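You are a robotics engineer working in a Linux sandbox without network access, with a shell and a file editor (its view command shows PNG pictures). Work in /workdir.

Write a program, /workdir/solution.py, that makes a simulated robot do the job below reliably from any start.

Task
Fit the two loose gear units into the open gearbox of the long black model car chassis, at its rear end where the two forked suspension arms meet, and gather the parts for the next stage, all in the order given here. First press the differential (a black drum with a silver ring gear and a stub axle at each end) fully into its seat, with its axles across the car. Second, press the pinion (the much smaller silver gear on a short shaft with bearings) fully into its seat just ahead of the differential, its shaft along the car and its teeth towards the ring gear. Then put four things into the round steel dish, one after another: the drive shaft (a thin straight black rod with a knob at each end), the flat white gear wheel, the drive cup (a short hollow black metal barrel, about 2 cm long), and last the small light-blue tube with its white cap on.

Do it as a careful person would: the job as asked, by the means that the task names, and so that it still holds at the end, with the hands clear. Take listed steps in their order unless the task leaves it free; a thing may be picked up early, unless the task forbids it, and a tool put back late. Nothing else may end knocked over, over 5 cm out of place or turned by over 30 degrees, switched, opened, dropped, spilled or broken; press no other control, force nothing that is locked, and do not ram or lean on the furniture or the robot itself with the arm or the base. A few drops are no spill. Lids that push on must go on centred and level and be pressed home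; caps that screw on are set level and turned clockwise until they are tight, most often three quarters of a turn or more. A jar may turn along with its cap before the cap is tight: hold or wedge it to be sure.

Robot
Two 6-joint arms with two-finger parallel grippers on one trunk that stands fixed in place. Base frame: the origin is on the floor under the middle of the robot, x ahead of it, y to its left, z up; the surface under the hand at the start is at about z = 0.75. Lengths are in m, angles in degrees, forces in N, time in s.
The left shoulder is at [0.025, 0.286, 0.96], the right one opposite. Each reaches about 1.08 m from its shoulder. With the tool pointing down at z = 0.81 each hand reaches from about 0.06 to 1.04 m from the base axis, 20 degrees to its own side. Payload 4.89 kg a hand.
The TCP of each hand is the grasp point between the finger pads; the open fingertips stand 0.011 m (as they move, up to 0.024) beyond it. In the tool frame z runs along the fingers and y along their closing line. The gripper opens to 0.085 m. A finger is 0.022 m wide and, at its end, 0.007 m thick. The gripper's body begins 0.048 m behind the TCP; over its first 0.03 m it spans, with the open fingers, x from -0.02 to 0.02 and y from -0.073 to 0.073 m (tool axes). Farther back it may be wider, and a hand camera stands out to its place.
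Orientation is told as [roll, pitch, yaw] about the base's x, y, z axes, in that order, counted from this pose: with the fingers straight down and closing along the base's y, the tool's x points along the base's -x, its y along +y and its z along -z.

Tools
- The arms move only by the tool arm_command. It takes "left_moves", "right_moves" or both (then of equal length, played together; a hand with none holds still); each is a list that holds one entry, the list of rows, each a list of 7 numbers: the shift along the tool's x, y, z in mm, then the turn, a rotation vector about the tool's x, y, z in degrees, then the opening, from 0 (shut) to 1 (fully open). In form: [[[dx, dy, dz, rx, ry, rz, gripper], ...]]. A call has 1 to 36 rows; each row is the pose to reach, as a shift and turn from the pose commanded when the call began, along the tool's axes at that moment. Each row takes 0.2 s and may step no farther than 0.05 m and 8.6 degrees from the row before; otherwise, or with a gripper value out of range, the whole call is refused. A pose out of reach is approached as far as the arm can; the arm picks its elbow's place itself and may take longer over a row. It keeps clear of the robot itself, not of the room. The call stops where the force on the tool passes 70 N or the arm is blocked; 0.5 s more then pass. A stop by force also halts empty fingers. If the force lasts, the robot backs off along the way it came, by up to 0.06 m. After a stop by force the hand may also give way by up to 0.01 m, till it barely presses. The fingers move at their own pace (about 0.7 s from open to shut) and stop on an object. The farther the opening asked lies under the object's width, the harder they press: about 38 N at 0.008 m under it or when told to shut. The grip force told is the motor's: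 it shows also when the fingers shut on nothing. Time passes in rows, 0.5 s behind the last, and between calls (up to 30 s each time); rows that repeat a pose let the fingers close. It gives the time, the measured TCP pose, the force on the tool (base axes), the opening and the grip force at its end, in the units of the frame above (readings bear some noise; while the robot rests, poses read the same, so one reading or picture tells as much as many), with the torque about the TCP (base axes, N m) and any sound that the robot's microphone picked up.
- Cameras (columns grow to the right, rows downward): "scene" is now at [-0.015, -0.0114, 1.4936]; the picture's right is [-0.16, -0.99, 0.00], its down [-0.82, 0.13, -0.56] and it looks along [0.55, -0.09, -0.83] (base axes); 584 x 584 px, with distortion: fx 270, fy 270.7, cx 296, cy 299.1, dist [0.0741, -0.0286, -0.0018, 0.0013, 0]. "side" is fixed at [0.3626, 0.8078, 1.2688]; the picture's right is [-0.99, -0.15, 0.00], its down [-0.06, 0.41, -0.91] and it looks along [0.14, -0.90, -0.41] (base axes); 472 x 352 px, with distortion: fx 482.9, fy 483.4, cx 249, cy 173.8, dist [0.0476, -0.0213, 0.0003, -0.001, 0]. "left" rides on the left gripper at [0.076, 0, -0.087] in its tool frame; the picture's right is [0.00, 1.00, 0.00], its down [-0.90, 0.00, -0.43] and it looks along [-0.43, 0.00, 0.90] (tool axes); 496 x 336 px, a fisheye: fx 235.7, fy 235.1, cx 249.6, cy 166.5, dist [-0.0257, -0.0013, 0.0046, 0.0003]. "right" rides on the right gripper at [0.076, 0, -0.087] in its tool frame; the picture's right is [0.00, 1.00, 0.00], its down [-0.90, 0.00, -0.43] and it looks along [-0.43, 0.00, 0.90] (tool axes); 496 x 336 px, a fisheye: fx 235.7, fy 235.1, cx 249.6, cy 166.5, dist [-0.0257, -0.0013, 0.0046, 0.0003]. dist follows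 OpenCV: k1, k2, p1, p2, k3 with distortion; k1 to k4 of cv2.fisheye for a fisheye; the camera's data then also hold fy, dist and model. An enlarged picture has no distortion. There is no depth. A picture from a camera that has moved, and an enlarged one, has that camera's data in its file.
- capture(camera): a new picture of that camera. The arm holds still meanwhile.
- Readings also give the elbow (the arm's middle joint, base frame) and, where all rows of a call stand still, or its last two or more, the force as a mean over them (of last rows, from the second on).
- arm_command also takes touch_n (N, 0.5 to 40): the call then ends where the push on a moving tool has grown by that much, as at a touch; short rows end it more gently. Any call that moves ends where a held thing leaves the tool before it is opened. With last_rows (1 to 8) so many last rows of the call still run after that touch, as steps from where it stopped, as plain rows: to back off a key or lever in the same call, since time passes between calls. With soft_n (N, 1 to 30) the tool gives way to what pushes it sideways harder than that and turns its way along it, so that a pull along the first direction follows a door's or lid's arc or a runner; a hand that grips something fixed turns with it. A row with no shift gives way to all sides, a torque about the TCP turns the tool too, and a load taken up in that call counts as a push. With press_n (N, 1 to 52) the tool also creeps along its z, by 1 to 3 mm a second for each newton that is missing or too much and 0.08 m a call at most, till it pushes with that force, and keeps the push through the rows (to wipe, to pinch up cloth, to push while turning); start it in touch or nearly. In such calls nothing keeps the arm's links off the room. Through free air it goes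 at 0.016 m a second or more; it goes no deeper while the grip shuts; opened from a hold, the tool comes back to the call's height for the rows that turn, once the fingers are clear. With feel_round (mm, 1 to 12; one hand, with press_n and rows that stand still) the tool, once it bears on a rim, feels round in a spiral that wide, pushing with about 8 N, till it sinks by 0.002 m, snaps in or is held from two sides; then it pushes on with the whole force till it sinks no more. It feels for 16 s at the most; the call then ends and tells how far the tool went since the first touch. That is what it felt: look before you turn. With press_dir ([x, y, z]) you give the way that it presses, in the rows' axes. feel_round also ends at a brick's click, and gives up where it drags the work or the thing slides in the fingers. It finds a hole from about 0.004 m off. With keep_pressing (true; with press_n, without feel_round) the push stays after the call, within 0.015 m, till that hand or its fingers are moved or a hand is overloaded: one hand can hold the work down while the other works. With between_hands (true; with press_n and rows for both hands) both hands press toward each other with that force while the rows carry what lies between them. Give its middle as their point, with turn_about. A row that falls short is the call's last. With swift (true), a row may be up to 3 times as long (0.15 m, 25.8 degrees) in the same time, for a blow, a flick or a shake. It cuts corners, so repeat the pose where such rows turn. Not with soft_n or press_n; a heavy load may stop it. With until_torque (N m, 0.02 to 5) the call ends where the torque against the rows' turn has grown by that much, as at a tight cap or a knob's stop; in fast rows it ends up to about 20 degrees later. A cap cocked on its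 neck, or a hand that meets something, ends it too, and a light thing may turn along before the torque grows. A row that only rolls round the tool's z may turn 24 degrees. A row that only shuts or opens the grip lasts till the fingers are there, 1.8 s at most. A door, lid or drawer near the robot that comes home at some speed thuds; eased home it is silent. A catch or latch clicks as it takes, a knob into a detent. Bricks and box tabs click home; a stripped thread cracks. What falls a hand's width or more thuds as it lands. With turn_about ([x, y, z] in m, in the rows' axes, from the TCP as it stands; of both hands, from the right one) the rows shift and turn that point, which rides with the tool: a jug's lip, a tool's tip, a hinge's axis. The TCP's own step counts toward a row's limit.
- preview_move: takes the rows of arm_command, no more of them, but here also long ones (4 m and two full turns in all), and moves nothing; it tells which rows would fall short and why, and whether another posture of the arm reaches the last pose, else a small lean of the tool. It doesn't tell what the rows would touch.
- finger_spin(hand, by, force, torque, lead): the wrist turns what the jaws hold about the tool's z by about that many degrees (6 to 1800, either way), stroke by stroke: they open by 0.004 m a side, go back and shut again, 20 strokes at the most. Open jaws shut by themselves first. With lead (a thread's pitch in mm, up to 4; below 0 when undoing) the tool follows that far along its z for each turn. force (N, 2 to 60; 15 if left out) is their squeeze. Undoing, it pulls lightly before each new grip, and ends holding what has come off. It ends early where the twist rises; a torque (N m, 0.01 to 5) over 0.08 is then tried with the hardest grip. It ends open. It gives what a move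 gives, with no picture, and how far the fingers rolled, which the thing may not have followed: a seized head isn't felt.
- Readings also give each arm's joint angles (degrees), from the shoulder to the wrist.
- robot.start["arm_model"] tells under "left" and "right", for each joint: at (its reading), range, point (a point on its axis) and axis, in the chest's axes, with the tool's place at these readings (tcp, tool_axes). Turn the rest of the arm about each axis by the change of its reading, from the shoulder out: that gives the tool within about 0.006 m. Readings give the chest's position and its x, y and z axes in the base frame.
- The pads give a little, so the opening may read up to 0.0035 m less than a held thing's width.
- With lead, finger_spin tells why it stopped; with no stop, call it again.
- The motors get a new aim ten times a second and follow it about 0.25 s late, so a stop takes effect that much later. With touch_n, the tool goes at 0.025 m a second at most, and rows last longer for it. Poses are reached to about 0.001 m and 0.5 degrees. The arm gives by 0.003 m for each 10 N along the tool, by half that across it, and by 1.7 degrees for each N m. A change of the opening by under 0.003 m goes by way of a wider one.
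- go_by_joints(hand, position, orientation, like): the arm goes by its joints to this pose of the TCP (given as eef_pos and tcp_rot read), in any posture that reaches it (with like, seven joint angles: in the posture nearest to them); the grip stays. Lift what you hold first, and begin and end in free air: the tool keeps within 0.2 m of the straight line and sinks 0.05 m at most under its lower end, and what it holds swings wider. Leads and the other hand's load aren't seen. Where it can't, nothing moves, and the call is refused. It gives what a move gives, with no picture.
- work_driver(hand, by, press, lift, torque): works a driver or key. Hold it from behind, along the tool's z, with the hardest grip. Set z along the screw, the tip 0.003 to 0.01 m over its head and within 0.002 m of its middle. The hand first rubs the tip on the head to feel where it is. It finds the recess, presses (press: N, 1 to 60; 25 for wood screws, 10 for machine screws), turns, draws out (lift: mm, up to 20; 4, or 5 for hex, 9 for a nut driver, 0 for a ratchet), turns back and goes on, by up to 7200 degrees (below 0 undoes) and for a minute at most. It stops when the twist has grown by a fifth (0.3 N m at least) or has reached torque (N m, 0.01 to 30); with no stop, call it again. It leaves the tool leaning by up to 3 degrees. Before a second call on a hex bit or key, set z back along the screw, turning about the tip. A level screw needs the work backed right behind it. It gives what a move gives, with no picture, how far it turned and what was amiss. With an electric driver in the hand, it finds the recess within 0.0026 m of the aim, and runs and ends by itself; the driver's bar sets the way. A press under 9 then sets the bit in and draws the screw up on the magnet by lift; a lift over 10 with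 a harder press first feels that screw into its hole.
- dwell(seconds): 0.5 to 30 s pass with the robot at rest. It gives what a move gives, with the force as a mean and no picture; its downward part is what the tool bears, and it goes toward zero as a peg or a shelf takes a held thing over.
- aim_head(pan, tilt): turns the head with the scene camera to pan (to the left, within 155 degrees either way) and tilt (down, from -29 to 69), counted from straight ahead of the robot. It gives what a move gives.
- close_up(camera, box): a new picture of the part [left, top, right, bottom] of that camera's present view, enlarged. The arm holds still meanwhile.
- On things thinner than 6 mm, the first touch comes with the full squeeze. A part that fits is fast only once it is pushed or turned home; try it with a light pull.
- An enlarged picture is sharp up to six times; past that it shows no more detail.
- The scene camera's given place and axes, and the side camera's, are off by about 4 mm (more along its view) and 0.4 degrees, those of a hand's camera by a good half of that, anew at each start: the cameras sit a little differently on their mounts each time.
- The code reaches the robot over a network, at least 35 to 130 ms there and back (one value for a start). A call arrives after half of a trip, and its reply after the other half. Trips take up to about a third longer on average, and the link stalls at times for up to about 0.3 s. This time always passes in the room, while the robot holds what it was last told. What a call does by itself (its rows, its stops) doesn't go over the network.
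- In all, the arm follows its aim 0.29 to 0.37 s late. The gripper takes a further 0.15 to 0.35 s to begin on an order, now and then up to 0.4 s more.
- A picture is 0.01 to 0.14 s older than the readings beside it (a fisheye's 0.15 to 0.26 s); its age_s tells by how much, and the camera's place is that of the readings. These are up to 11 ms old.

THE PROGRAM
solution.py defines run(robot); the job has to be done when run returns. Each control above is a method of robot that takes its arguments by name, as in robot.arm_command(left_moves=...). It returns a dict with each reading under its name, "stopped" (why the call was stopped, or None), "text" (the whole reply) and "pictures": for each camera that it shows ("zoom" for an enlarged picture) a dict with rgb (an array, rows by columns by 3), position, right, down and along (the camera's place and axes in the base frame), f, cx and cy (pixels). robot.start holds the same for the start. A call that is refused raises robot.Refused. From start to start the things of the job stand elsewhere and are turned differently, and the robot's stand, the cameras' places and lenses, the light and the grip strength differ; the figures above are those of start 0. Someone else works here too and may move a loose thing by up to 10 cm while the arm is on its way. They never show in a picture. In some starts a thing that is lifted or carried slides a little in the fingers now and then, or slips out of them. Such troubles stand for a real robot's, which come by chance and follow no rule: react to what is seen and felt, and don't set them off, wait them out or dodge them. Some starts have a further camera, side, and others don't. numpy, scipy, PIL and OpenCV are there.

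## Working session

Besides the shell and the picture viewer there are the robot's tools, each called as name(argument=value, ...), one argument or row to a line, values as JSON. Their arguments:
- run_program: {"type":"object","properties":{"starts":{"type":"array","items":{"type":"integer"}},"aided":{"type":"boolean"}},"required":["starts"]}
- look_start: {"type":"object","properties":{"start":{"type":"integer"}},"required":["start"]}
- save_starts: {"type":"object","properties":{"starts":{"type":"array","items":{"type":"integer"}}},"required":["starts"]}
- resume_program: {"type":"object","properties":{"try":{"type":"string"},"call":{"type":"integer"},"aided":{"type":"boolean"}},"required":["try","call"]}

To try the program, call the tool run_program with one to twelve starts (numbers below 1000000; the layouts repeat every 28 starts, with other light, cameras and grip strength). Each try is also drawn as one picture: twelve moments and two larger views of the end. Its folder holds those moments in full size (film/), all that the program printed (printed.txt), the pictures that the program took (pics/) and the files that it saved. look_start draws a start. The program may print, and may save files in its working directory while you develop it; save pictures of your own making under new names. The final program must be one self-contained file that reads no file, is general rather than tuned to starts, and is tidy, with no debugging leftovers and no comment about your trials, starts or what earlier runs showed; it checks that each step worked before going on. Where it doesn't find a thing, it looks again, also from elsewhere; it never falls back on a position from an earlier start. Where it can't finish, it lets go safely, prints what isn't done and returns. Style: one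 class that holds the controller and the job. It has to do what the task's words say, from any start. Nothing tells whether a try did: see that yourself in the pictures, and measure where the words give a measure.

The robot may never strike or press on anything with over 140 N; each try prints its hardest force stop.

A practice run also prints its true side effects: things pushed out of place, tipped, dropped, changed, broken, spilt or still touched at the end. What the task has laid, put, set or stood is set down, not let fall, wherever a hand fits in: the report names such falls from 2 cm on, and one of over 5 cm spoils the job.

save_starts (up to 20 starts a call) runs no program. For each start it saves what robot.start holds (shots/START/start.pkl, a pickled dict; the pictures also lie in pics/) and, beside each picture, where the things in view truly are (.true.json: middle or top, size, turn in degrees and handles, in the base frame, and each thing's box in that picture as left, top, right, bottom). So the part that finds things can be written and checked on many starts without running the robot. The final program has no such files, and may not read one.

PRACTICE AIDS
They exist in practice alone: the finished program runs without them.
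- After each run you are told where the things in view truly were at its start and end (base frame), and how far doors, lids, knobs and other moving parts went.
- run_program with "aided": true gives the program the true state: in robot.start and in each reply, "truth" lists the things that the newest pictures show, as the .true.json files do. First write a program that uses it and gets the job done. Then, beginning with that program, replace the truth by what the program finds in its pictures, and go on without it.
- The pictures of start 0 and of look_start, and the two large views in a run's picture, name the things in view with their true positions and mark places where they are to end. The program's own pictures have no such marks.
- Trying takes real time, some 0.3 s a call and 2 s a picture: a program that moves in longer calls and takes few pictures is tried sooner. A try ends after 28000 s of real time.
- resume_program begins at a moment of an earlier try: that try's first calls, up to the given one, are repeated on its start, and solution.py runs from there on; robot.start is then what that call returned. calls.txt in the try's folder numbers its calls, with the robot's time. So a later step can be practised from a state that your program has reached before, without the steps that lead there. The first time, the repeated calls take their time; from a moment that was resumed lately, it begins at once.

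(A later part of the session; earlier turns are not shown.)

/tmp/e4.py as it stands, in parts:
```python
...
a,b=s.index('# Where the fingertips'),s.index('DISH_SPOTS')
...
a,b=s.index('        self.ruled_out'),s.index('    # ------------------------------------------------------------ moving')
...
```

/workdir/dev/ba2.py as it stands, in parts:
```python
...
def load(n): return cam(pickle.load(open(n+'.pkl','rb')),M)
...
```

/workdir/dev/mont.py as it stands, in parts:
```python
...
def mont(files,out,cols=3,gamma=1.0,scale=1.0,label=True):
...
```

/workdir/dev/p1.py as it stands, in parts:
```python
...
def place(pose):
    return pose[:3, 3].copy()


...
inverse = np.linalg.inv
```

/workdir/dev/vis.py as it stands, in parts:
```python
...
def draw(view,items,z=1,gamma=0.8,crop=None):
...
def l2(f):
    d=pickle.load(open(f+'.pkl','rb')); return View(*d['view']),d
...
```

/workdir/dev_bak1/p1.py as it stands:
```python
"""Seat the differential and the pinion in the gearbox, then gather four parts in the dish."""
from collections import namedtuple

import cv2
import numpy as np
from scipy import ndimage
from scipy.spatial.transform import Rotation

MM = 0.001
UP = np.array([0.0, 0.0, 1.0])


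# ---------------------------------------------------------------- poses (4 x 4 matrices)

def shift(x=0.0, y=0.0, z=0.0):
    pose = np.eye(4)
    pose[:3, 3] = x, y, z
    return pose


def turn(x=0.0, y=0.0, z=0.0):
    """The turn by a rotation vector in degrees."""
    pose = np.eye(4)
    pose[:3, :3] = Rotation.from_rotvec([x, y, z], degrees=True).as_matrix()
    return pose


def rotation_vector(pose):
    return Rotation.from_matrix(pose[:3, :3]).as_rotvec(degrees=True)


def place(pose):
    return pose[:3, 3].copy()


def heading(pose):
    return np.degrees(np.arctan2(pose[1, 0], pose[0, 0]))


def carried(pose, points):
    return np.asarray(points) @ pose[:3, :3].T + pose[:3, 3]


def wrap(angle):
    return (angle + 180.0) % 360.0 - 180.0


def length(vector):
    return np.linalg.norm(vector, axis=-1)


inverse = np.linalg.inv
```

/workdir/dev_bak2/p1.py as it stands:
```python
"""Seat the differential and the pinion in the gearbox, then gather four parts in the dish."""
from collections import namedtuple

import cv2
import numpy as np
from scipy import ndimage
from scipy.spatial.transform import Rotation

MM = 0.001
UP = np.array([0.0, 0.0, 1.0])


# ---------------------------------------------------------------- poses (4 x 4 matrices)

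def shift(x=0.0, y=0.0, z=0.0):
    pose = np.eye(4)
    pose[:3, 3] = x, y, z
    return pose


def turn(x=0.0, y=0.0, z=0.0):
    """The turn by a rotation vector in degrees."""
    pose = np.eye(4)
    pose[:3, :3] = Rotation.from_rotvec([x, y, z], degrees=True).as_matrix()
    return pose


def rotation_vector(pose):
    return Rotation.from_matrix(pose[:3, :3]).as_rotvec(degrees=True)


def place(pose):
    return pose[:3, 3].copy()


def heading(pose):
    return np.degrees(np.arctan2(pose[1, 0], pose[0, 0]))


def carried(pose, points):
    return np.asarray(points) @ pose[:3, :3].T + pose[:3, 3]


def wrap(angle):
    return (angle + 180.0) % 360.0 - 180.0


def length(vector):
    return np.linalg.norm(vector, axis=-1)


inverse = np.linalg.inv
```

```bash
cd /workdir; cat dev/p5.py
```

```text
    def spot(self, name):
        """The likeliest poses of a thing in the head camera's pictures."""
        if not self.tiles:
            self.park()
            self.robot.aim_head(pan=-5, tilt=50)
            self.take_readings(self.robot.dwell(seconds=0.5))
            head = inverse(self.close_up("scene", UP, 0.5).pose)
            for centre in [(x, y) for y in (-0.07, -0.4, 0.26) for x in (0.38, 0.8)]:
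                self.tiles[centre] = self.close_up("scene", carried(head, [*centre, self.table]), 0.23)
        return distinct([entry for centre, view in self.tiles.items()
                         for entry in search(SHAPES[name], view, centre, self.table, 0.26)], 0.4)

    def glance(self, name, centre):
        """The likeliest poses of a thing in a hand camera's wide view of the table round a place."""
        if not self.hover(centre):
            return []
        return distinct(search(SHAPES[name], self.look(centre, 0.15), centre, self.table, 0.13), 0.5)

    def leads(self, name):
        """Where to look for a thing: where it was, round about there, and then all over the table."""
        if name in self.where:
            yield self.where[name]
            yield from self.glance(name, place(self.where[name]))
            self.tiles = {}
        yield from self.spot(name)
        for x in (0.4, 0.62, 0.84):
            for y in (-0.3, -0.1, 0.1, 0.3):
                yield from self.glance(name, np.array([x, y, self.table]))

    def examine(self, name, guess):
        """The pose of the thing if it lies flat at that place, on the table or in the dish."""
        shape, area = SHAPES[name], (place(guess), self.table, 0.025)
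        inside = name != "dish" and self.in_dish(guess)
        if inside:
            area = place(self.where["dish"]), self.table + DISH_FLOOR, 0.035
        if not self.hover(area[0]):
            return None
        pose, score = search(shape, self.look(area[0], area[2] + extent(shape)), *area, free=not inside)[0]
        return pose if score > shape.proof - (0.15 if inside else 0.05) else None

    def trace(self, name):
        """The pose of a thing that has tumbled near its last place, from views from several sides."""
        centre = place(self.where[name])
        return None

    def find(self, name):
        """Looks for a loose thing and gives its pose."""
        pose = self.trace(name) if name in self.home else None
        leads = self.leads(name)
        while pose is None:
            guess = next(leads, None)
            if guess is None:
                raise RuntimeError("the %s is not in sight" % name)
            pose = self.examine(name, guess)
        self.where[name] = pose
        return pose

    def in_dish(self, pose):
        return "dish" in self.where and length((place(pose) - place(self.where["dish"]))[:2]) < 0.04

    def sight_gearbox(self, guess):
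        """The gearbox's pose as the hand's camera sees it near the guess, or None."""
        yaws = heading(guess) + np.array([0, -2, 2, -4, 4, -6, 6])
        pose = search(GEARBOX, self.look(place(guess), 0.06), place(guess), self.table, 0.035, yaws, free=False)[0][0]
        slack = (3, 3, 0.1, 0, 0, 1) if self.held else (3, 3, 3, 0, 0, 3)
        pose, seen = fit(GEARBOX, pose, [self.look(place(pose), 0.038)], slack)
        return pose if seen > 0.72 else None

    def find_gearbox(self):
        """Measures the gearbox's pose, and with it the table's height, with the open hand over it."""
        def guesses():
            if self.gearbox is not None:
                yield self.gearbox
                self.tiles = {}
            yield from (pose @ shift(z=GEARBOX.rest) for pose in self.spot("chassis"))

        for guess in guesses():
            for twist in (0, 90 * np.sign(wrap(-heading(guess)))):
                pose = self.sight_gearbox(guess) if self.hover(place(guess), heading(guess) + twist, 0.09) else None
                if pose is not None:
                    self.gearbox, self.table = pose, pose[2, 3] - GEARBOX.rest
                    return
        raise RuntimeError("the gearbox is not in sight")

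    # ------------------------------------------------------------ handling

    def choose_hand(self, *points):
        """Changes hands where the other one reaches these places with more ease."""
        def distance(hand):
            return max(posture(hand, shift(*point) @ DOWN).radius for point in points)

        nearer = min(SIDE, key=distance)
        if nearer != self.hand and distance(self.hand) > 0.62:
            self.park()
            self.hand = nearer

    def within_reach(self, tool):
        """The pose, leaned about the fingertips so that the arm is neither stretched nor cramped."""
        tips = carried(tool, 0.024 * UP)
        bearing = np.radians(posture(self.hand, tool).bearing)
        for lean in sorted(range(-35, 46), key=abs):
            leaned = shift(*tips) @ turn(lean * np.sin(bearing), -lean * np.cos(bearing)) @ shift(*-tips) @ tool
            arm = posture(self.hand, leaned)
            if arm.bend > 20 and arm.radius > 0.29:
                return leaned
        raise RuntimeError("a place is out of the %s hand's reach" % self.hand)

    def rise(self):
        """Draws the empty hand back along its fingers, above the things on the table, and opens it."""
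        lack = self.table + 0.09 - self.tool()[2, 3]
        if lack > 0.005:
            self.move(self.within_reach(self.tool() @ shift(z=lack / self.tool()[2, 2])), 0.015)
        self.opening[self.hand] = OPEN

    def park(self):
        self.rise()
        self.move(shift(0.42, 0.56 * SIDE[self.hand], self.table + 0.25) @ DOWN, 0.045)

    def hover(self, point, yaw=0.0, height=0.11):
        """Brings an open hand over a place. Tells whether one reaches it."""
        tool = shift(point[0], point[1], self.table + height) @ turn(z=yaw) @ DOWN
        if point[0] < 0.2 or not 0.17 < min(posture(hand, tool).radius for hand in SIDE) < 1.05:
            return False
        self.choose_hand(point)
        self.rise()
        self.move(self.within_reach(tool))
        return True

    def grasp_pose(self, pose, hold, lean):
        """The tool's pose for a hold on a thing, leaning by so much along the thing's axis."""
        return self.within_reach(pose @ shift(hold.at) @ turn(y=-lean) @ shift(hold.beside, 0, -hold.below)
                                 @ turn(z=hold.twist) @ DOWN @ shift(z=-fingertip(hold.width)))

    def approach(self, pose, hold, lean):
        self.opening[self.hand] = hold.width + 9 * MM
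        goal = self.grasp_pose(pose, hold, lean)
        back = max(0.04, (self.table + 0.068 - goal[2, 3]) / -goal[2, 2])
        self.move(self.within_reach(goal @ shift(z=-back)))

    def grasp(self, name, pose, hold, lean):
        """Lowers the fingers round a thing and shuts them. Tells whether there was room for that."""
        goal, start = self.grasp_pose(pose, hold, lean), self.tool()
        touched = self.move(goal @ shift(z=-0.014), 0.004, touch=3)
        if not touched:
            self.settle(goal @ shift(z=-0.014), 0.01, (1, 1, 2))
            touched = self.move(goal, 0.0015, touch=3)
        if touched:
            if self.tool()[2, 3] - goal[2, 3] > hold.below - 0.8 * MM:
                self.move(start, 0.008)
                return False
            goal[2, 3] = self.tool()[2, 3] + 0.7 * MM
        self.settle(goal, within=(0.7, 0.7, 0.5))
        self.set_jaws(hold.squeeze)
        self.home.setdefault(name, pose)
        if not 0.7 * hold.width < self.width() < hold.width + 4 * MM:
            self.set_jaws(hold.width + 9 * MM)
            raise RuntimeError("the fingers missed the %s" % name)
        self.held, self.hold, self.grip = name, hold, inverse(self.tool()) @ pose
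        if not hold.twist:      # the pads centre and square what they grip
            self.grip = shift(self.grip[0, 3], 0, self.grip[2, 3]) @ turn(y=180 + slope(self.grip))
        return True

    def pick(self, name, lean=0.0):
        """Takes a thing from where it lies. Tells whether it is held in the usual way."""
        shape, pose, (usual, *others) = SHAPES[name], self.where[name], HOLDS[name]
        askew = wrap(posture(self.hand, pose @ DOWN).bearing - heading(pose))
        pose = pose @ turn(z=shape.period * np.round(askew / shape.period))
        if abs(pose[2, 3] - self.table - shape.rest) < 1.5 * MM and abs(slope(pose) - shape.slope) < 0.1:
            self.approach(pose, usual, lean)
            view = self.look(place(pose), extent(shape) + 0.012)
            pose, seen = fit(shape, pose, [view], (5, 5, 0.3, 0, 0, 5 * (shape.period > 1)))
            if seen < shape.proof:
                raise RuntimeError("the %s has moved" % name)
            self.grasp(name, pose, usual, lean)
        for hold in others:
            if not self.held:
                self.approach(pose, hold, -slope(pose))
                self.grasp(name, pose, hold, -slope(pose))
        if not self.held:
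            raise RuntimeError("there is no room for the fingers at the %s" % name)
        self.move(self.within_reach(shift(z=0.033) @ self.tool()), 0.008)
        return self.hold is usual

    def let_go(self, margin=4 * MM):
        """Opens the fingers a little and draws them back along themselves."""
        self.where[self.held] = self.tool() @ self.grip
        self.held = None
        self.set_jaws(max(self.width(), self.hold.width) + margin)
        self.move(self.within_reach(self.tool() @ shift(z=-0.03)), 0.006)

    def laying_pose(self, spot, floor):
        """The tool's pose that lays the held thing on a floor at a spot, as flat as the wrist allows."""
        shape = SHAPES[self.held]
        tool = lying(shape, *place(spot)[:2], floor, heading(spot)) @ inverse(self.grip)
        lean = attitude(self.hand, tool)[3:6]
        centre = place(tool @ self.grip)
        return shift(*centre) @ turn(*-lean * max(0, 1 - 30 / max(length(lean), 1))) @ shift(*-centre) @ tool

    def set_down(self, goal):
        """Lowers the held thing from above the tool's goal till it touches, and lets it go."""
        self.move(shift(z=-4 * MM) @ goal, 0.0015, touch=2)
        self.let_go()

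    def put_back(self):
        """Lays the held thing on the table where it lay at first."""
        goal = self.within_reach(self.laying_pose(self.home[self.held], self.table))
        height = max(self.tool()[2, 3], self.table + 0.085)
        for pose in (self.tool(), goal):
            self.move(self.within_reach(shift(z=height - pose[2, 3]) @ pose), 0.015)
        self.move(shift(z=0.025) @ goal, 0.01)
        self.set_down(goal)

    def recover(self):
        """Ends with the hand empty and clear."""
        self.tiles = {}
        while self.held:
            self.take_readings(self.robot.dwell(seconds=2))
            if self.width() < self.hold.squeeze + 0.8 * MM:
                self.where[self.held] = self.tool() @ self.grip
                self.held = None
                break
            try:
                self.put_back()
            except RuntimeError:
                if "left the tool" not in self.readings["text"]:
                    raise
        self.rise()

    # ------------------------------------------------------------ the gear units

    def seat(self, name):
        """Takes one gear unit a step towards its seat, from wherever it is."""
        if self.snapped:
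            return
        self.find_gearbox()
        off = inverse(self.gearbox @ SEATS[name]) @ self.find(name)
        self.choose_hand(place(self.where[name]), place(self.gearbox))
        lean = self.lean_at(self.gearbox @ SEATS[name] @ shift(HOLDS[name][0].at, 0, 0.022))
        if length(place(off)) < 2.5 * MM and off[0, 0] > 0.99:
            self.work_home(name)
        elif self.pick(name, lean if name == "differential" else 0.0):
            self.insert(name, SEATS[name] @ turn(x=0.0 if name == "differential" else -lean))
            self.press(name)
        else:
            raise RuntimeError("the %s needs a better hold" % name)
        if not self.snapped:
            raise RuntimeError("the %s hasn't snapped in" % name)

    def lean_at(self, tips):
        """The least lean across the car with which the fingertips reach this place."""
        for lean in sorted(range(-35, 36), key=abs):
            tool = shift(*place(tips)) @ turn(z=heading(self.gearbox)) @ turn(y=-lean) @ DOWN @ shift(z=-0.024)
            if posture(self.hand, tool).bend > 16:
                return lean
        raise RuntimeError("the gearbox is out of reach")

    def insert(self, name, seat):
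        """Carries the held unit over its seat, checks both, lowers it in and lets it go."""
        def tool_at(height):
            return shift(z=height) @ self.gearbox @ seat @ inverse(self.grip)

        over = shift(*0.6 * (place(self.gearbox) - place(self.gearbox @ seat))) @ tool_at(0.025)
        self.move(shift(*(place(self.tool()) - place(over))[:2]) @ over, 0.01)
        self.move(over, 0.02)
        pose = self.sight_gearbox(self.gearbox)
        if pose is None or length(place(pose) - place(self.gearbox)) > 0.012:
            raise RuntimeError("the chassis has moved")
        self.gearbox = pose
        self.move(tool_at(0.024), 0.004)
        self.check_grip()
        self.settle(tool_at(0.018 if name == "differential" else 0.013), 0.004, (0.4, 0.5, 1))
        if not self.move(tool_at(0.009), 0.001, touch=2):
            self.settle(tool_at(0.009), within=(0.5, 0.6, 1))
            self.move(tool_at(0), 0.0005, touch=2)
        if self.tool()[2, 3] > tool_at(0.01)[2, 3]:
            raise RuntimeError("the %s doesn't enter the gearbox" % name)
        self.let_go(7 * MM)

    def check_grip(self):
        """Measures how the held unit has slid or tipped between the pads."""
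        shape = SHAPES[self.held]._replace(backdrop=BACKDROP)
        view = self.look(place(self.tool() @ self.grip), 0.038)
        view = view._replace(pose=self.mount[self.hand], screens=fingers(self.width()))
        slack = (2, 0.3, 2, 0, 8 if self.held == "differential" else 0, 0.5)
        pose, seen = max((fit(shape, self.grip @ turn(y=tip), [view], slack) for tip in (0, slack[4], -slack[4])),
                         key=lambda found: found[1])
        sight = place(pose) - place(view.pose)
        slide = place(pose) - place(self.grip)
        slide -= sight * (slide @ sight) / (sight @ sight)      # one picture tells little about depth
        tip = rotation_vector(inverse(self.grip) @ pose)[1]
        if seen < 0.5 or length(slide) > 2 * MM or abs(tip) > 10:
            raise RuntimeError("the %s has slid in the fingers" % self.held)
        self.grip = shift(*slide) @ self.grip @ turn(y=tip)

    def press(self, name):
        """Presses on the unit's top with the shut fingers."""
        along, top = (-9 * MM, 12 * MM) if name == "differential" else (-6 * MM, 5.8 * MM)
        tips = self.gearbox @ SEATS[name] @ shift(along, 0, top)
        goal = (shift(*place(tips)) @ turn(z=heading(self.gearbox)) @ turn(y=-self.lean_at(tips @ shift(z=0.015)))
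                @ turn(z=heading(SEATS[name])) @ DOWN @ shift(z=-fingertip(0)))
        self.set_jaws(0)
        self.settle(shift(z=0.009) @ goal, 0.005, (1, 1, 2))
        self.move(shift(z=-0.006) @ goal, 0.0005, touch=9)
        self.move(self.within_reach(self.tool() @ shift(z=-0.02)), 0.005)

    def work_home(self, name):
        """Holds a unit that lies loose in its seat by the shaft, and rocks and presses it by turns.
        The bearings roll on a little along the seat's walls each time, till they snap in."""
        seat = self.gearbox @ SEATS[name]
        self.approach(seat, STUBS[name], 0.0)
        if not self.grasp(name, seat, STUBS[name], 0.0):
            raise RuntimeError("there is no room for the fingers at the %s" % name)
        corners = [(1.2, 0), (1.2, 1), (-1.2, 1), (-1.2, 0), (0, -2), (0, -3.8), (0, -3.8), (0, 0)]
        axes = self.tool()[:3, :3].T @ seat[:3, :3]
        for _ in range(45):
            self.send([[*axes @ [0, across, up], 0, 0, 0] for across, up in np.repeat(corners, 2, axis=0)])
            if self.snapped or self.readings["stopped"]:
                break
        self.let_go()

    # ------------------------------------------------------------ the dish

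    def gather(self, name):
        """Lays one thing in its own spot in the dish."""
        centre = place(self.find("dish"))
        if self.in_dish(self.find(name)):
            return
        self.choose_hand(place(self.where[name]), centre)
        self.pick(name)
        spot = shift(*centre) @ DISH_SPOTS[name]
        if abs(wrap(heading(spot) - posture(self.hand, spot @ DOWN).bearing)) > 90:
            spot = spot @ turn(z=180)
        goal = self.within_reach(self.laying_pose(spot, self.table + DISH_FLOOR))
        self.move(shift(z=0.029) @ goal, 0.02)
        pose, score = search(SHAPES["dish"], self.look(centre, 0.08), centre, self.table, 0.03, free=False)[0]
        if score < 0.55 or length(place(pose) - centre) > 0.011:
            raise RuntimeError("the dish has moved")
        self.settle(shift(z=0.024) @ goal, 0.01, (1, 1, 2))
        self.set_down(goal)
        if not self.in_dish(self.find(name)):
            raise RuntimeError("the %s is not in the dish" % name)

    # ------------------------------------------------------------ the job

    def prepare(self):
        for self.hand in SIDE:
            self.calibrate()
            self.park()

    def attempt(self, step, name):
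        self.snapped = False
        for _ in range(TRIES):
            try:
                step(name)
                return
            except (RuntimeError, self.robot.Refused) as trouble:
                print("Trying again:", trouble)
                self.recover()
        raise RuntimeError("too many tries")

    def run(self):
        steps = [(self.seat, name) for name in SEATS] + [(self.gather, name) for name in DISH_SPOTS]
        try:
            self.prepare()
            while steps:
                self.attempt(*steps[0])
                steps.pop(0)
        except (RuntimeError, self.robot.Refused) as trouble:
            print("Not done: %s (%s)" % (", ".join(name for _, name in steps), trouble))
        self.park()


def run(robot):
    GearboxJob(robot).run()
```

```bash
cd /workdir; cat dev/dbg.py dev/h_drop.py; cat dev/vis.py; ls runs | tail -12; for d in runs/022_*; do echo == $d; grep -E "DROP|LANDED|EXC|work_home|snap" $d/log.txt | cut -c1-220; done
```

```text
# ---- debug layer
import pickle, sys, io, traceback
np.set_printoptions(precision=1,suppress=True,linewidth=200)
def run(robot):
    J=GearboxJob(robot); log=open('log.txt','w'); G=globals(); S={'n':0,'truth':{},'depth':0}; short=[]
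    def L(*a): print(f"{J.readings['time']:6.1f}",*a,file=log,flush=True)
    def ps(T): return f"{place(T)*1000} h{heading(T):.1f} p{np.degrees(np.arcsin(T[2,0])):.1f}"
    TN={'differential':'differential','pinion':'pinion in its bearings','drive shaft':'drive shaft','white gear':'spur gear','drive cup':'drive cup','tube':'thread lock tube'}
    cu=robot.close_up
    class Proxy:
        def __getattr__(s,k): return getattr(robot,k)
        def close_up(s,**k):
            o=cu(**k); S['truth']={t['name']:t for t in o.get('truth') or []}; return o
    J.robot=Proxy()
    lk=J.look
    def look(p,r):
        v=lk(p,r); S['n']+=1; t=S['truth'].get(TN.get(S.get('name')))
        pickle.dump({'view':tuple(v),'tool':J.tool(),'w':J.width(),'hand':J.hand,'mount':J.mount.get(J.hand),'where':dict(J.where),'gearbox':J.gearbox,'mounts':dict(J.mount),'home':dict(J.home),'name':S.get('name'),'fn':sys._getframe(1).f_code.co_name,'held':J.held,'grip':J.grip,'truth':S['truth'],'table':J.table},open(f"v{S['n']:02d}.pkl",'wb'))
        L(f"  look v{S['n']:02d}",sys._getframe(1).f_code.co_name,*(['truth',t['centre'],t['yaw'],t['tilt']] if t else []),*(['believed',ps(J.tool()@J.grip)] if J.held else [])); return v
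    J.look=look
    f0,s0=G['fit'],G['search']
    def fit(shape,guess,*a,**k):
        o=f0(shape,guess,*a,**k)
        if not S['depth']: L('    fit',ps(o[0]),'d',(place(o[0])-place(guess))*1000,f'{o[1]:.2f}')
        return o
    def search(*a,**k):
        S['depth']+=1; o=s0(*a,**k); S['depth']-=1
        if o[0][1]>.45 or sys._getframe(1).f_code.co_name!='spot': L('    search',ps(o[0][0]),[round(float(x[1]),2) for x in o[:2]])
        return o
    G['fit'],G['search']=fit,search
    tr=J.take_readings
    def take(o):
        tr(o); h=J.hand
        ex=[l[:130] for l in o['text'].split('\n') if not l.startswith(('left_','right_','chest','head ','time')) and 'joints allow' not in l]
        if ex: L('    !',place(J.tool())*1000,'F',o[h+'_wrist_force'],'w',J.width(),[('touch' if 'as much as' in e else e) for e in ex])
    J.take_readings=take
    def wrapm(k,after=False):
        f=getattr(J,k)
        def g(*a,**kw):
            if k in('seat','gather'): S['name']=a[0]
            if not after: L(k,*[x for x in a if isinstance(x,(str,int,float))],J.hand)
            try: o=f(*a,**kw)
            except Exception as e:
                if k in('seat','gather','recover'): L('EXC',e); short.append(f"{J.readings['time']:.0f}s {S.get('name')}: {str(e)[:70]}")
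                raise
            if after: L('    '+k,ps(J.tool()),'w',J.width(),*(['miss',place(inverse(a[0])@J.tool())*1000] if k=='settle' else []))
            return o
        setattr(J,k,g)
    for k in('seat','gather','spot','find','pick','insert','press','recover','set_down','find_gearbox','work_home','put_back','trace','grasp'):
        if hasattr(J,k): wrapm(k)
    for k in('settle','set_jaws'): wrapm(k,True)
    if 'hook' in G: G['hook'](J,L,S)
    J.run()
    open('short.txt','w').write('; '.join(short))

TRIES=40
def hook(J,L,S):
    import builtins
    globals()['print']=lambda *a,**k: builtins.print(*a,**k) if 'file' in k or 'Not' in str(a[0]) else None
    rng=np.random.default_rng(int(J.readings['left_eef_pos'][0]*1e4)+SEED); left=dict(DROPS)
    def true_pose(name):
        a,b={'pinion':('pinion in its bearings','pinion shaft'),'differential':('differential','crown gear')}[name]
        t=S['all']
        if b not in t: return None
        ax=-np.array(t[b]['axis']); ax/=length(ax)
        c=t[a]['centre'] if a in t else np.array(t[b]['centre'])-ax*(.001 if name=='pinion' else .003)
        return shift(*c)@turn(z=np.degrees(np.arctan2(ax[1],ax[0])))@turn(y=-np.degrees(np.arcsin(ax[2])))
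    ins=J.insert
    def insert(name,seat):
        if not left[name]: return ins(name,seat)
        left[name]-=1
        at=lambda h: shift(z=h)@J.gearbox@seat@inverse(J.grip)
        over=shift(*0.6*(place(J.gearbox)-place(J.gearbox@seat)))@at(.025)
        J.move(shift(*(place(J.tool())-place(over))[:2])@over,.01)
        d=place(J.tool())-place(over); d/=length(d); back=rng.uniform(-.025,.085)
        J.move(shift(*d*max(back,0))@over,.02)
        if back<0: J.move(at(.025+back*.6),.004)
        L('DROP',name,round(back*1000)); J.set_jaws(J.width()+.01); J.move(J.tool()@shift(z=-.025),.01); J.set_jaws(0)
        S['fresh']=True
        raise RuntimeError('injected drop')
    J.insert=insert
    tr=J.trace
    def trace(name):
        if name not in SEATS or not S.pop('fresh',False) and not COLLECT: return tr(name)
        if COLLECT and J.where[name][2,3]<J.table+.02 and length(place(J.where[name])-place(J.gearbox))>.15: return None
        c=place(J.where[name]); c[2]=J.table+.02; S['all']={}; n0=S['n']+1
        if COLLECT:
            for yaw in (0,90,-90):
                J.hover(c,yaw); J.look(c,.11); S['all'].update(S['truth']); p=true_pose(name)
                if p is not None: J.look(place(p)+rng.normal(0,.004,3),extent(SHAPES[name])+.02); S['all'].update(S['truth'])
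            o=true_pose(name)
        else:
            lk=J.look
            def look(*a): v=lk(*a); S['all'].update(S['truth']); return v
            J.look=look; o=tr(name); J.look=lk
        p=true_pose(name); f=lambda p: None if p is None else (place(inverse(J.gearbox)@p)*1000,round(heading(p)),round(slope(p)))
        L('LANDED',name,f(p),'seen',f(o))
        pickle.dump({'name':name,'pose':p,'views':list(range(n0,S['n']+1)),'centre':c,'gearbox':J.gearbox},open(f'drop{n0:03d}.pkl','wb'))
        return o
    J.trace=trace
    pk=J.pick
    def pick(*a):
        try: o=pk(*a); S['bad']=0; return o
        except RuntimeError:
            S['bad']=S.get('bad',0)+1
            if S['bad']>1: J.attempt=None; J.recover=lambda: (_ for _ in ()).throw(RuntimeError('gave up'))
            raise
    J.pick=pick
    J.gather=lambda name: None
import sys,pickle,json,glob,time; sys.path.insert(0,'dev')
exec(open('dev/p1.py').read()+open('dev/p2.py').read()+open('dev/p3.py').read())
from mont import mont
np.set_printoptions(precision=2,suppress=True,linewidth=200)
DOWN=turn(y=180)
MOUNT=shift(0.0757,0,-0.087)@turn(y=-25.5)@turn(z=90)
def toolpose(r,h):
    T=shift(*r[h+'_eef_pos']); T[:3,:3]=Rotation.from_euler('xyz',r[h+'_tcp_rot'],degrees=True).as_matrix(); return T@DOWN
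def K(p): return np.array([[p['f'],0,p['cx']-.5],[0,p['f'],p['cy']-.5],[0,0,1]])
def ld(f,h=None,mount=MOUNT):
    d=pickle.load(open(f+'.pkl','rb')); p=d['pic']
    if h: T=toolpose(d['read'],h)@mount
    else: T=shift(*p['position']); T[:3,:3]=np.array([p['right'],p['down'],p['along']]).T
    return View(p['rgb'],T,K(p)),d['read']
def draw(view,items,z=1,gamma=0.8,crop=None):
    im=cv2.resize(np.ascontiguousarray((255*(view.rgb[...,::-1]/255)**gamma).astype(np.uint8)),None,fx=z,fy=z,interpolation=cv2.INTER_CUBIC)
    for it in items:
        shape,pose=it[:2]
        if pose is None: continue
        P,n,s=outline(shape,pose,view)
        for u,k in zip((project(view,P)+.5)*z-.5,s): cv2.circle(im,tuple(int(round(v*4)) for v in u),4,[(0,255,255),(0,0,255),(255,128,0)][k],-1,cv2.LINE_AA,2)
    if crop is not None:
        u=(project(view,crop[0])+.5)*z-.5; im=cv2.getRectSubPix(im,(crop[1],crop[1]),tuple(u))
    return im
M0=shift(.00268,-.00017,-.00339)@shift(0.0757,0,-0.087)@turn(.229,-.022,0)@turn(y=-25.5)@turn(z=90)
def plan(view,T,xs,ys,res,step,gamma=.7):
    gx=np.arange(xs[0],xs[1],res); gy=np.arange(ys[0],ys[1],res); X,Y=np.meshgrid(gx,gy)
    uv=project(view,carried(T,np.stack([X,Y,0*X],-1)*MM)).astype(np.float32)
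    im=np.ascontiguousarray((255*(cv2.remap(view.rgb,uv[...,0],uv[...,1],cv2.INTER_CUBIC)[...,::-1]/255)**gamma).astype(np.uint8)); o=im.copy()
    for x in range(int(np.ceil(xs[0]/step))*step,xs[1],step):
        k=int(round((x-xs[0])/res)); cv2.line(o,(k,0),(k,9999),(0,255,0)); cv2.putText(o,str(x),(k+1,10),0,.33,(0,0,255));cv2.putText(im,str(x),(k+1,10),0,.33,(0,0,255))
    for y in range(int(np.ceil(ys[0]/step))*step,ys[1],step):
        k=int(round((y-ys[0])/res)); cv2.line(o,(0,k),(9999,k),(0,255,0)); cv2.putText(o,str(y),(0,k-1),0,.33,(0,0,255));cv2.putText(im,str(y),(0,k-1),0,.33,(0,0,255))
    return cv2.addWeighted(im,.75,o,.25,0)
def l2(f):
    d=pickle.load(open(f+'.pkl','rb')); return View(*d['view']),d
RUNS=['runs/010_start8','runs/011_start2','runs/011_start26','runs/011_start50']
def zoom(f):
    p=json.load(open(f+'.json')); T=shift(*p['position']); T[:3,:3]=np.array([p['right'],p['down'],p['along']]).T
    return View(cv2.imread(f+'.png')[...,::-1],T,K(p))
016_start6
016_start7
016_start9
017_start10
018_start10
019_start10
020_start9
021_start9
022_start15
022_start16
022_start17
022_start18
== runs/022_start15
  67.0 DROP differential -13
  72.4 EXC injected drop
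  98.7 LANDED differential (array([0.5, 0. , 1.5]), 0, 0) seen (array([0.5, 0. , 1.5]), 0, 0)
  98.7 work_home differential right
 117.7     ! [811.  -36.  806.2] F [0.0, -0.9, -0.2] w 0.0098 ['heard: snap']
 172.5 DROP pinion 24
 177.7 EXC injected drop
 207.5 LANDED pinion (array([-28.9, -15.3,  -4.6]), 81, 17) seen (array([-28.9, -15.3,  -4.6]), 81, 17)
 260.4 EXC there is no room for the fingers at the pinion
 290.4 LANDED pinion (array([-28.8, -14.9,  -4.5]), 81, 18) seen (array([-28.8, -14.9,  -4.5]), 81, 18)
 344.1 EXC there is no room for the fingers at the pinion
== runs/022_start16
  64.5 DROP differential 71
  69.7 EXC injected drop
  96.2 LANDED differential (array([-68. , -36.2, -10.4]), 66, 5) seen (array([-68. , -36.2, -10.4]), 66, 5)
 114.7 EXC the differential needs a better hold
 164.3 DROP differential 76
 169.5 EXC injected drop
 196.1 LANDED differential (array([-74. , -28. , -13.4]), -16, 25) seen (array([-74. , -28. , -13.4]), -16, 25)
 212.9 EXC the fingers missed the differential
 238.8 LANDED differential (array([-74.7, -27.5, -14.2]), -14, 24) seen (array([-74.7, -27.5, -14.2]), -14, 24)
 263.8 EXC the differential needs a better hold
 314.9 DROP differential 36
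 319.9 EXC injected drop
 345.9 LANDED differential (array([-32.6,   0.5,   6.3]), 5, -9) seen (array([-32.6,   0.5,   6.3]), 5, -9)
 363.6 EXC the differential needs a better hold
 419.1 DROP differential 34
 424.4 EXC injected drop
 450.3 LANDED differential (array([-33.4,   2.2,   6.7]), -6, -13) seen (array([-33.4,   2.2,   6.7]), -6, -13)
 467.6 EXC the differential needs a better hold
 518.4 DROP differential 50
 523.4 EXC injected drop
 549.6 LANDED differential (array([-61.9, -50. ,  -8.5]), -86, 27) seen (array([-61.9, -50. ,  -8.5]), -86, 27)
 582.3 EXC the differential needs a better hold
 667.9 EXC the differential hasn't snapped in
 690.7 LANDED differential (array([-2.6, -0.5,  0.6]), 1, 0) seen (array([-2.6, -0.5,  0.6]), 1, 0)
 690.7 work_home differential right
 883.3 EXC the differential hasn't snapped in
 908.2 LANDED differential (array([-3.5, -0.7,  0.8]), 0, 0) seen (array([-3.5, -0.7,  0.8]), 0, 0)
 934.0 EXC the fingers missed the differential
 959.0 LANDED differential (array([-4.6, -0.8, -0.6]), -2, -1) seen (array([-4.6, -0.8, -0.6]), -2, -1)
1002.2 EXC there is no room for the fingers at the differential
== runs/022_start17
  80.8 DROP differential -22
  86.1 EXC injected drop
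 112.4 LANDED differential (array([0.3, 0.3, 1.7]), 1, 0) seen (array([0.3, 0.3, 1.7]), 1, 0)
 112.4 work_home differential left
 307.4 EXC the differential hasn't snapped in
 333.2 LANDED differential (array([-0.1, -0.3,  1.5]), 1, 0) seen (array([-0.1, -0.3,  1.5]), 1, 0)
 333.2 work_home differential left
 356.1     ! [859.9  14.3 803.5] F [0.5, -0.7, -0.2] w 0.0102 ['heard: snap']
 408.7 DROP pinion 44
 414.0 EXC injected drop
 443.7 LANDED pinion (array([-36.5,  -0.2,  -0.6]), 2, -22) seen (array([-36.5,  -0.2,  -0.6]), 2, -22)
 498.2 EXC there is no room for the fingers at the pinion
 525.1 LANDED pinion (array([-36.7,  -0.4,  -0.5]), 2, -22) seen (array([-36.7,  -0.4,  -0.5]), 2, -22)
 556.7 EXC the pinion needs a better hold
 612.2 DROP pinion 12
 617.7 EXC injected drop
 646.9 LANDED pinion (array([-30.6, -23.5,  -3.5]), 99, -24) seen (array([-30.6, -23.5,  -3.5]), 99, -24)
 675.6 EXC the pinion needs a better hold
 731.0 DROP pinion 4
 736.0 EXC injected drop
 765.3 LANDED pinion (array([ -0.5, -18.4,  -0.2]), 76, -33) seen (array([ -0.5, -18.4,  -0.2]), 76, -33)
 793.6 EXC the pinion needs a better hold
 851.0 DROP pinion 27
 856.1 EXC injected drop
 886.1 LANDED pinion (array([-26.7, -10.3,  -4.6]), 83, -6) seen (array([-26.7, -10.3,  -4.6]), 83, -6)
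 945.9 EXC there is no room for the fingers at the pinion
 976.1 LANDED pinion (array([-26.7, -10.1,  -4.5]), 83, -5) seen (array([-26.7, -10.1,  -4.5]), 83, -5)
1032.7 EXC there is no room for the fingers at the pinion
== runs/022_start18
  65.8 DROP differential -19
  70.8 EXC injected drop
  96.2 LANDED differential (array([0.2, 0.1, 1.6]), 1, 0) seen (array([0.2, 0.1, 1.6]), 1, 0)
  96.2 work_home differential right
 115.0     ! [811.3 -36.  804.3] F [0.6, -0.4, -0.3] w 0.0098 ['heard: snap']
 167.5 DROP pinion 79
 172.5 EXC injected drop
 201.4 LANDED pinion (array([-84.9,   3.6, -25.7]), 89, 0) seen (array([-84.9,   3.6, -25.7]), 89, 0)
 228.0 DROP pinion 81
 233.0 EXC injected drop
 262.1 LANDED pinion (array([-80.4,  41.6, -25.4]), -90, 0) seen (array([-80.4,  41.6, -25.4]), -90, 0)
 301.6 EXC the pinion needs a better hold
 371.2 DROP pinion 84
 376.4 EXC injected drop
 405.5 LANDED pinion (array([-84.6,   4.9, -25.7]), 85, 0) seen (array([-84.6,   4.9, -25.7]), 85, 0)
 432.1 DROP pinion 79
 437.1 EXC injected drop
 465.9 LANDED pinion (array([-78.7,  -0.2, -25.9]), 89, 0) seen (array([-78.7,  -0.2, -25.9]), 89, 0)
 486.8 EXC the fingers missed the pinion
 515.3 LANDED pinion (array([-76.7,   0.9, -25.6]), 89, 0) seen (array([-76.7,   0.9, -25.6]), 89, 0)
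 545.8 EXC the pinion needs a better hold
 610.7 DROP pinion 64
 615.7 EXC injected drop
 644.7 LANDED pinion (array([-124.6,   23.7,  -25.5]), -99, 0) seen (array([-124.6,   23.7,  -25.5]), -99, 0)
 673.9 DROP pinion 68
 679.1 EXC injected drop
 708.4 LANDED pinion (array([-173.1,   31.1,  -25.6]), -148, 0) seen (array([-173.1,   31.1,  -25.6]), -148, 0)
 744.8 DROP pinion 6
 749.8 EXC injected drop
 778.7 LANDED pinion (array([ -1.2, -18.2,  -0.5]), 91, -27) seen (array([ -1.2, -18.2,  -0.5]), 91, -27)
 803.4 EXC the pinion needs a better hold
 860.9 DROP pinion 32
 865.9 EXC injected drop
 894.9 LANDED pinion (array([-36.7,  -3.3,   0.3]), -115, 44) seen (array([-36.7,  -3.3,   0.3]), -115, 44)
 944.3 EXC there is no room for the fingers at the pinion
 968.5 LANDED pinion (array([-36.9,  -3.7,   0.8]), -115, 42) seen (array([-36.9,  -3.7,   0.8]), -115, 42)
1016.9 EXC there is no room for the fingers at the pinion
```

```bash
cd /workdir; ls runs/016_start10 | grep -v '^v[0-9]'; cat > dev/t19.py <<'E'
from vis import *
ims=[]
for f in sorted(glob.glob('runs/022_*/drop*.pkl')):
    d=pickle.load(open(f,'rb')); r=f.rsplit('/',1)[0]
    if d['pose'] is None: continue
    print(f,d['name'],d['views'],place(inverse(d['gearbox'])@d['pose'])*1000,(place(d['pose'])-d['centre'])*1000)
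E
python3 dev/t19.py; cat dev/mont.py
```

```text
calls.txt
film
film.png
log.txt
pics
printed.txt
short.txt
solution.py
runs/022_start15/drop009.pkl differential [9, 10, 11, 12, 13, 14] [0.48 0.   1.46] [ 1.6  -0.98 13.16]
runs/022_start15/drop021.pkl pinion [21, 22, 23, 24, 25, 26] [-28.92 -15.27  -4.59] [-4.22 -7.69  7.11]
runs/022_start15/drop029.pkl pinion [29, 30, 31, 32, 33, 34] [-28.82 -14.9   -4.48] [0.   0.   7.22]
runs/022_start16/drop009.pkl differential [9, 10, 11, 12, 13, 14] [-67.99 -36.18 -10.36] [  2.88 -20.28   1.34]
runs/022_start16/drop021.pkl differential [21, 22, 23, 24, 25, 26] [-74.03 -28.02 -13.44] [ -0.4  -10.39  -1.74]
runs/022_start16/drop029.pkl differential [29, 30, 31, 32, 33, 34] [-74.69 -27.46 -14.22] [-1.    0.   -2.52]
runs/022_start16/drop041.pkl differential [41, 42, 43, 44, 45, 46] [-32.59   0.48   6.32] [ 3.92  7.36 18.02]
runs/022_start16/drop053.pkl differential [53, 54, 55, 56, 57, 58] [-33.38   2.16   6.65] [-0.88  9.57 18.35]
runs/022_start16/drop065.pkl differential [65, 66, 67, 68, 69, 70] [-61.91 -49.96  -8.51] [-11.44 -38.1    3.19]
runs/022_start16/drop080.pkl differential [80, 81, 82, 83, 84, 85] [-2.63 -0.54  0.59] [-1.3  -1.86 12.29]
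runs/022_start16/drop088.pkl differential [88, 89, 90, 91, 92, 93] [-3.5  -0.67  0.81] [-3.71 -1.25 12.51]
runs/022_start16/drop096.pkl differential [96, 97, 98, 99, 100, 101] [-4.62 -0.79 -0.65] [ 2.   -1.   11.05]
runs/022_start17/drop009.pkl differential [9, 10, 11, 12, 13, 14] [0.34 0.31 1.69] [ 1.02  0.42 13.39]
runs/022_start17/drop017.pkl differential [17, 18, 19, 20, 21, 22] [-0.07 -0.26  1.46] [-0.75  0.37 13.16]
runs/022_start17/drop029.pkl pinion [29, 30, 31, 32, 33, 34] [-36.54  -0.2   -0.6 ] [ 9.82  2.98 11.1 ]
runs/022_start17/drop037.pkl pinion [37, 38, 39, 40, 41, 42] [-36.74  -0.37  -0.47] [ 0.    0.   11.23]
runs/022_start17/drop049.pkl pinion [49, 50, 51, 52, 53, 54] [-30.58 -23.53  -3.51] [-15.26 -16.53   8.19]
runs/022_start17/drop061.pkl pinion [61, 62, 63, 64, 65, 66] [ -0.52 -18.42  -0.2 ] [ 7.7  -8.37 11.5 ]
runs/022_start17/drop073.pkl pinion [73, 74, 75, 76, 77, 78] [-26.69 -10.33  -4.57] [ 3.27 -3.61  7.13]
runs/022_start17/drop081.pkl pinion [81, 82, 83, 84, 85, 86] [-26.66 -10.07  -4.53] [2.   0.   7.17]
runs/022_start18/drop009.pkl differential [9, 10, 11, 12, 13, 14] [0.21 0.1  1.63] [ 0.67 -2.09 13.33]
runs/022_start18/drop021.pkl pinion [21, 22, 23, 24, 25, 26] [-84.94   3.6  -25.72] [ -5.01   1.18 -14.02]
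runs/022_start18/drop030.pkl pinion [30, 31, 32, 33, 34, 35] [-80.4   41.56 -25.4 ] [ -0.28  38.99 -13.7 ]
runs/022_start18/drop043.pkl pinion [43, 44, 45, 46, 47, 48] [-84.65   4.93 -25.72] [ -0.49   0.06 -14.02]
runs/022_start18/drop052.pkl pinion [52, 53, 54, 55, 56, 57] [-78.69  -0.16 -25.88] [ -1.53  -5.34 -14.18]
runs/022_start18/drop061.pkl pinion [61, 62, 63, 64, 65, 66] [-76.73   0.88 -25.58] [  2.     1.   -13.88]
runs/022_start18/drop074.pkl pinion [74, 75, 76, 77, 78, 79] [-124.58   23.68  -25.51] [-59.85  26.08 -13.81]
runs/022_start18/drop083.pkl pinion [83, 84, 85, 86, 87, 88] [-173.11   31.12  -25.61] [-108.33   21.28  -13.91]
runs/022_start18/drop092.pkl pinion [92, 93, 94, 95, 96, 97] [ -1.19 -18.2   -0.52] [  3.77 -10.27  11.18]
runs/022_start18/drop104.pkl pinion [104, 105, 106, 107, 108, 109] [-36.72  -3.31   0.28] [-4.42  0.68 11.98]
runs/022_start18/drop112.pkl pinion [112, 113, 114, 115, 116, 117] [-36.93  -3.72   0.75] [ 0.    0.   12.45]
import sys,cv2,numpy as np
def mont(files,out,cols=3,gamma=1.0,scale=1.0,label=True):
    ims=[]
    for f in files:
        im=cv2.imread(f) if isinstance(f,str) else f
        if gamma!=1: im=(255*(im/255.)**gamma).astype(np.uint8)
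        if scale!=1: im=cv2.resize(im,None,fx=scale,fy=scale,interpolation=cv2.INTER_CUBIC if scale>1 else cv2.INTER_AREA)
        im=np.ascontiguousarray(im)
        if label and isinstance(f,str): cv2.putText(im,'/'.join(f.split('/')[-2:])[-28:],(3,14),0,0.45,(0,255,255),1)
        ims.append(im)
    H=max(i.shape[0] for i in ims); W=max(i.shape[1] for i in ims)
    rows=(len(ims)+cols-1)//cols
    M=np.zeros((rows*H,cols*W,3),np.uint8)
    for k,i in enumerate(ims): M[k//cols*H:k//cols*H+i.shape[0],k%cols*W:k%cols*W+i.shape[1]]=i
    cv2.imwrite(out,M)
if __name__=='__main__':
    mont(sys.argv[5:],sys.argv[1],int(sys.argv[2]),float(sys.argv[3]),float(sys.argv[4]))
```

```bash
cd /workdir; cat > dev/t19.py <<'E'
from vis import *
ims=[]
for r,k in [(15,21),(17,29),(17,49),(17,61),(17,73),(18,104),(16,9),(16,21),(16,65),(16,96)]:
    r=f'runs/022_start{r}'; d=pickle.load(open(f'{r}/drop{k:03d}.pkl','rb'))
    for n in d['views'][1::2][:2]:
        v,_=l2(f'{r}/v{n:02d}')
        ims.append(cv2.resize(draw(v,[],1,.6),(384,384)))
print(v.rgb.shape)
mont(ims,'v/a.png',4)
E
python3 dev/t19.py
```

```text
(496, 496, 3)
```

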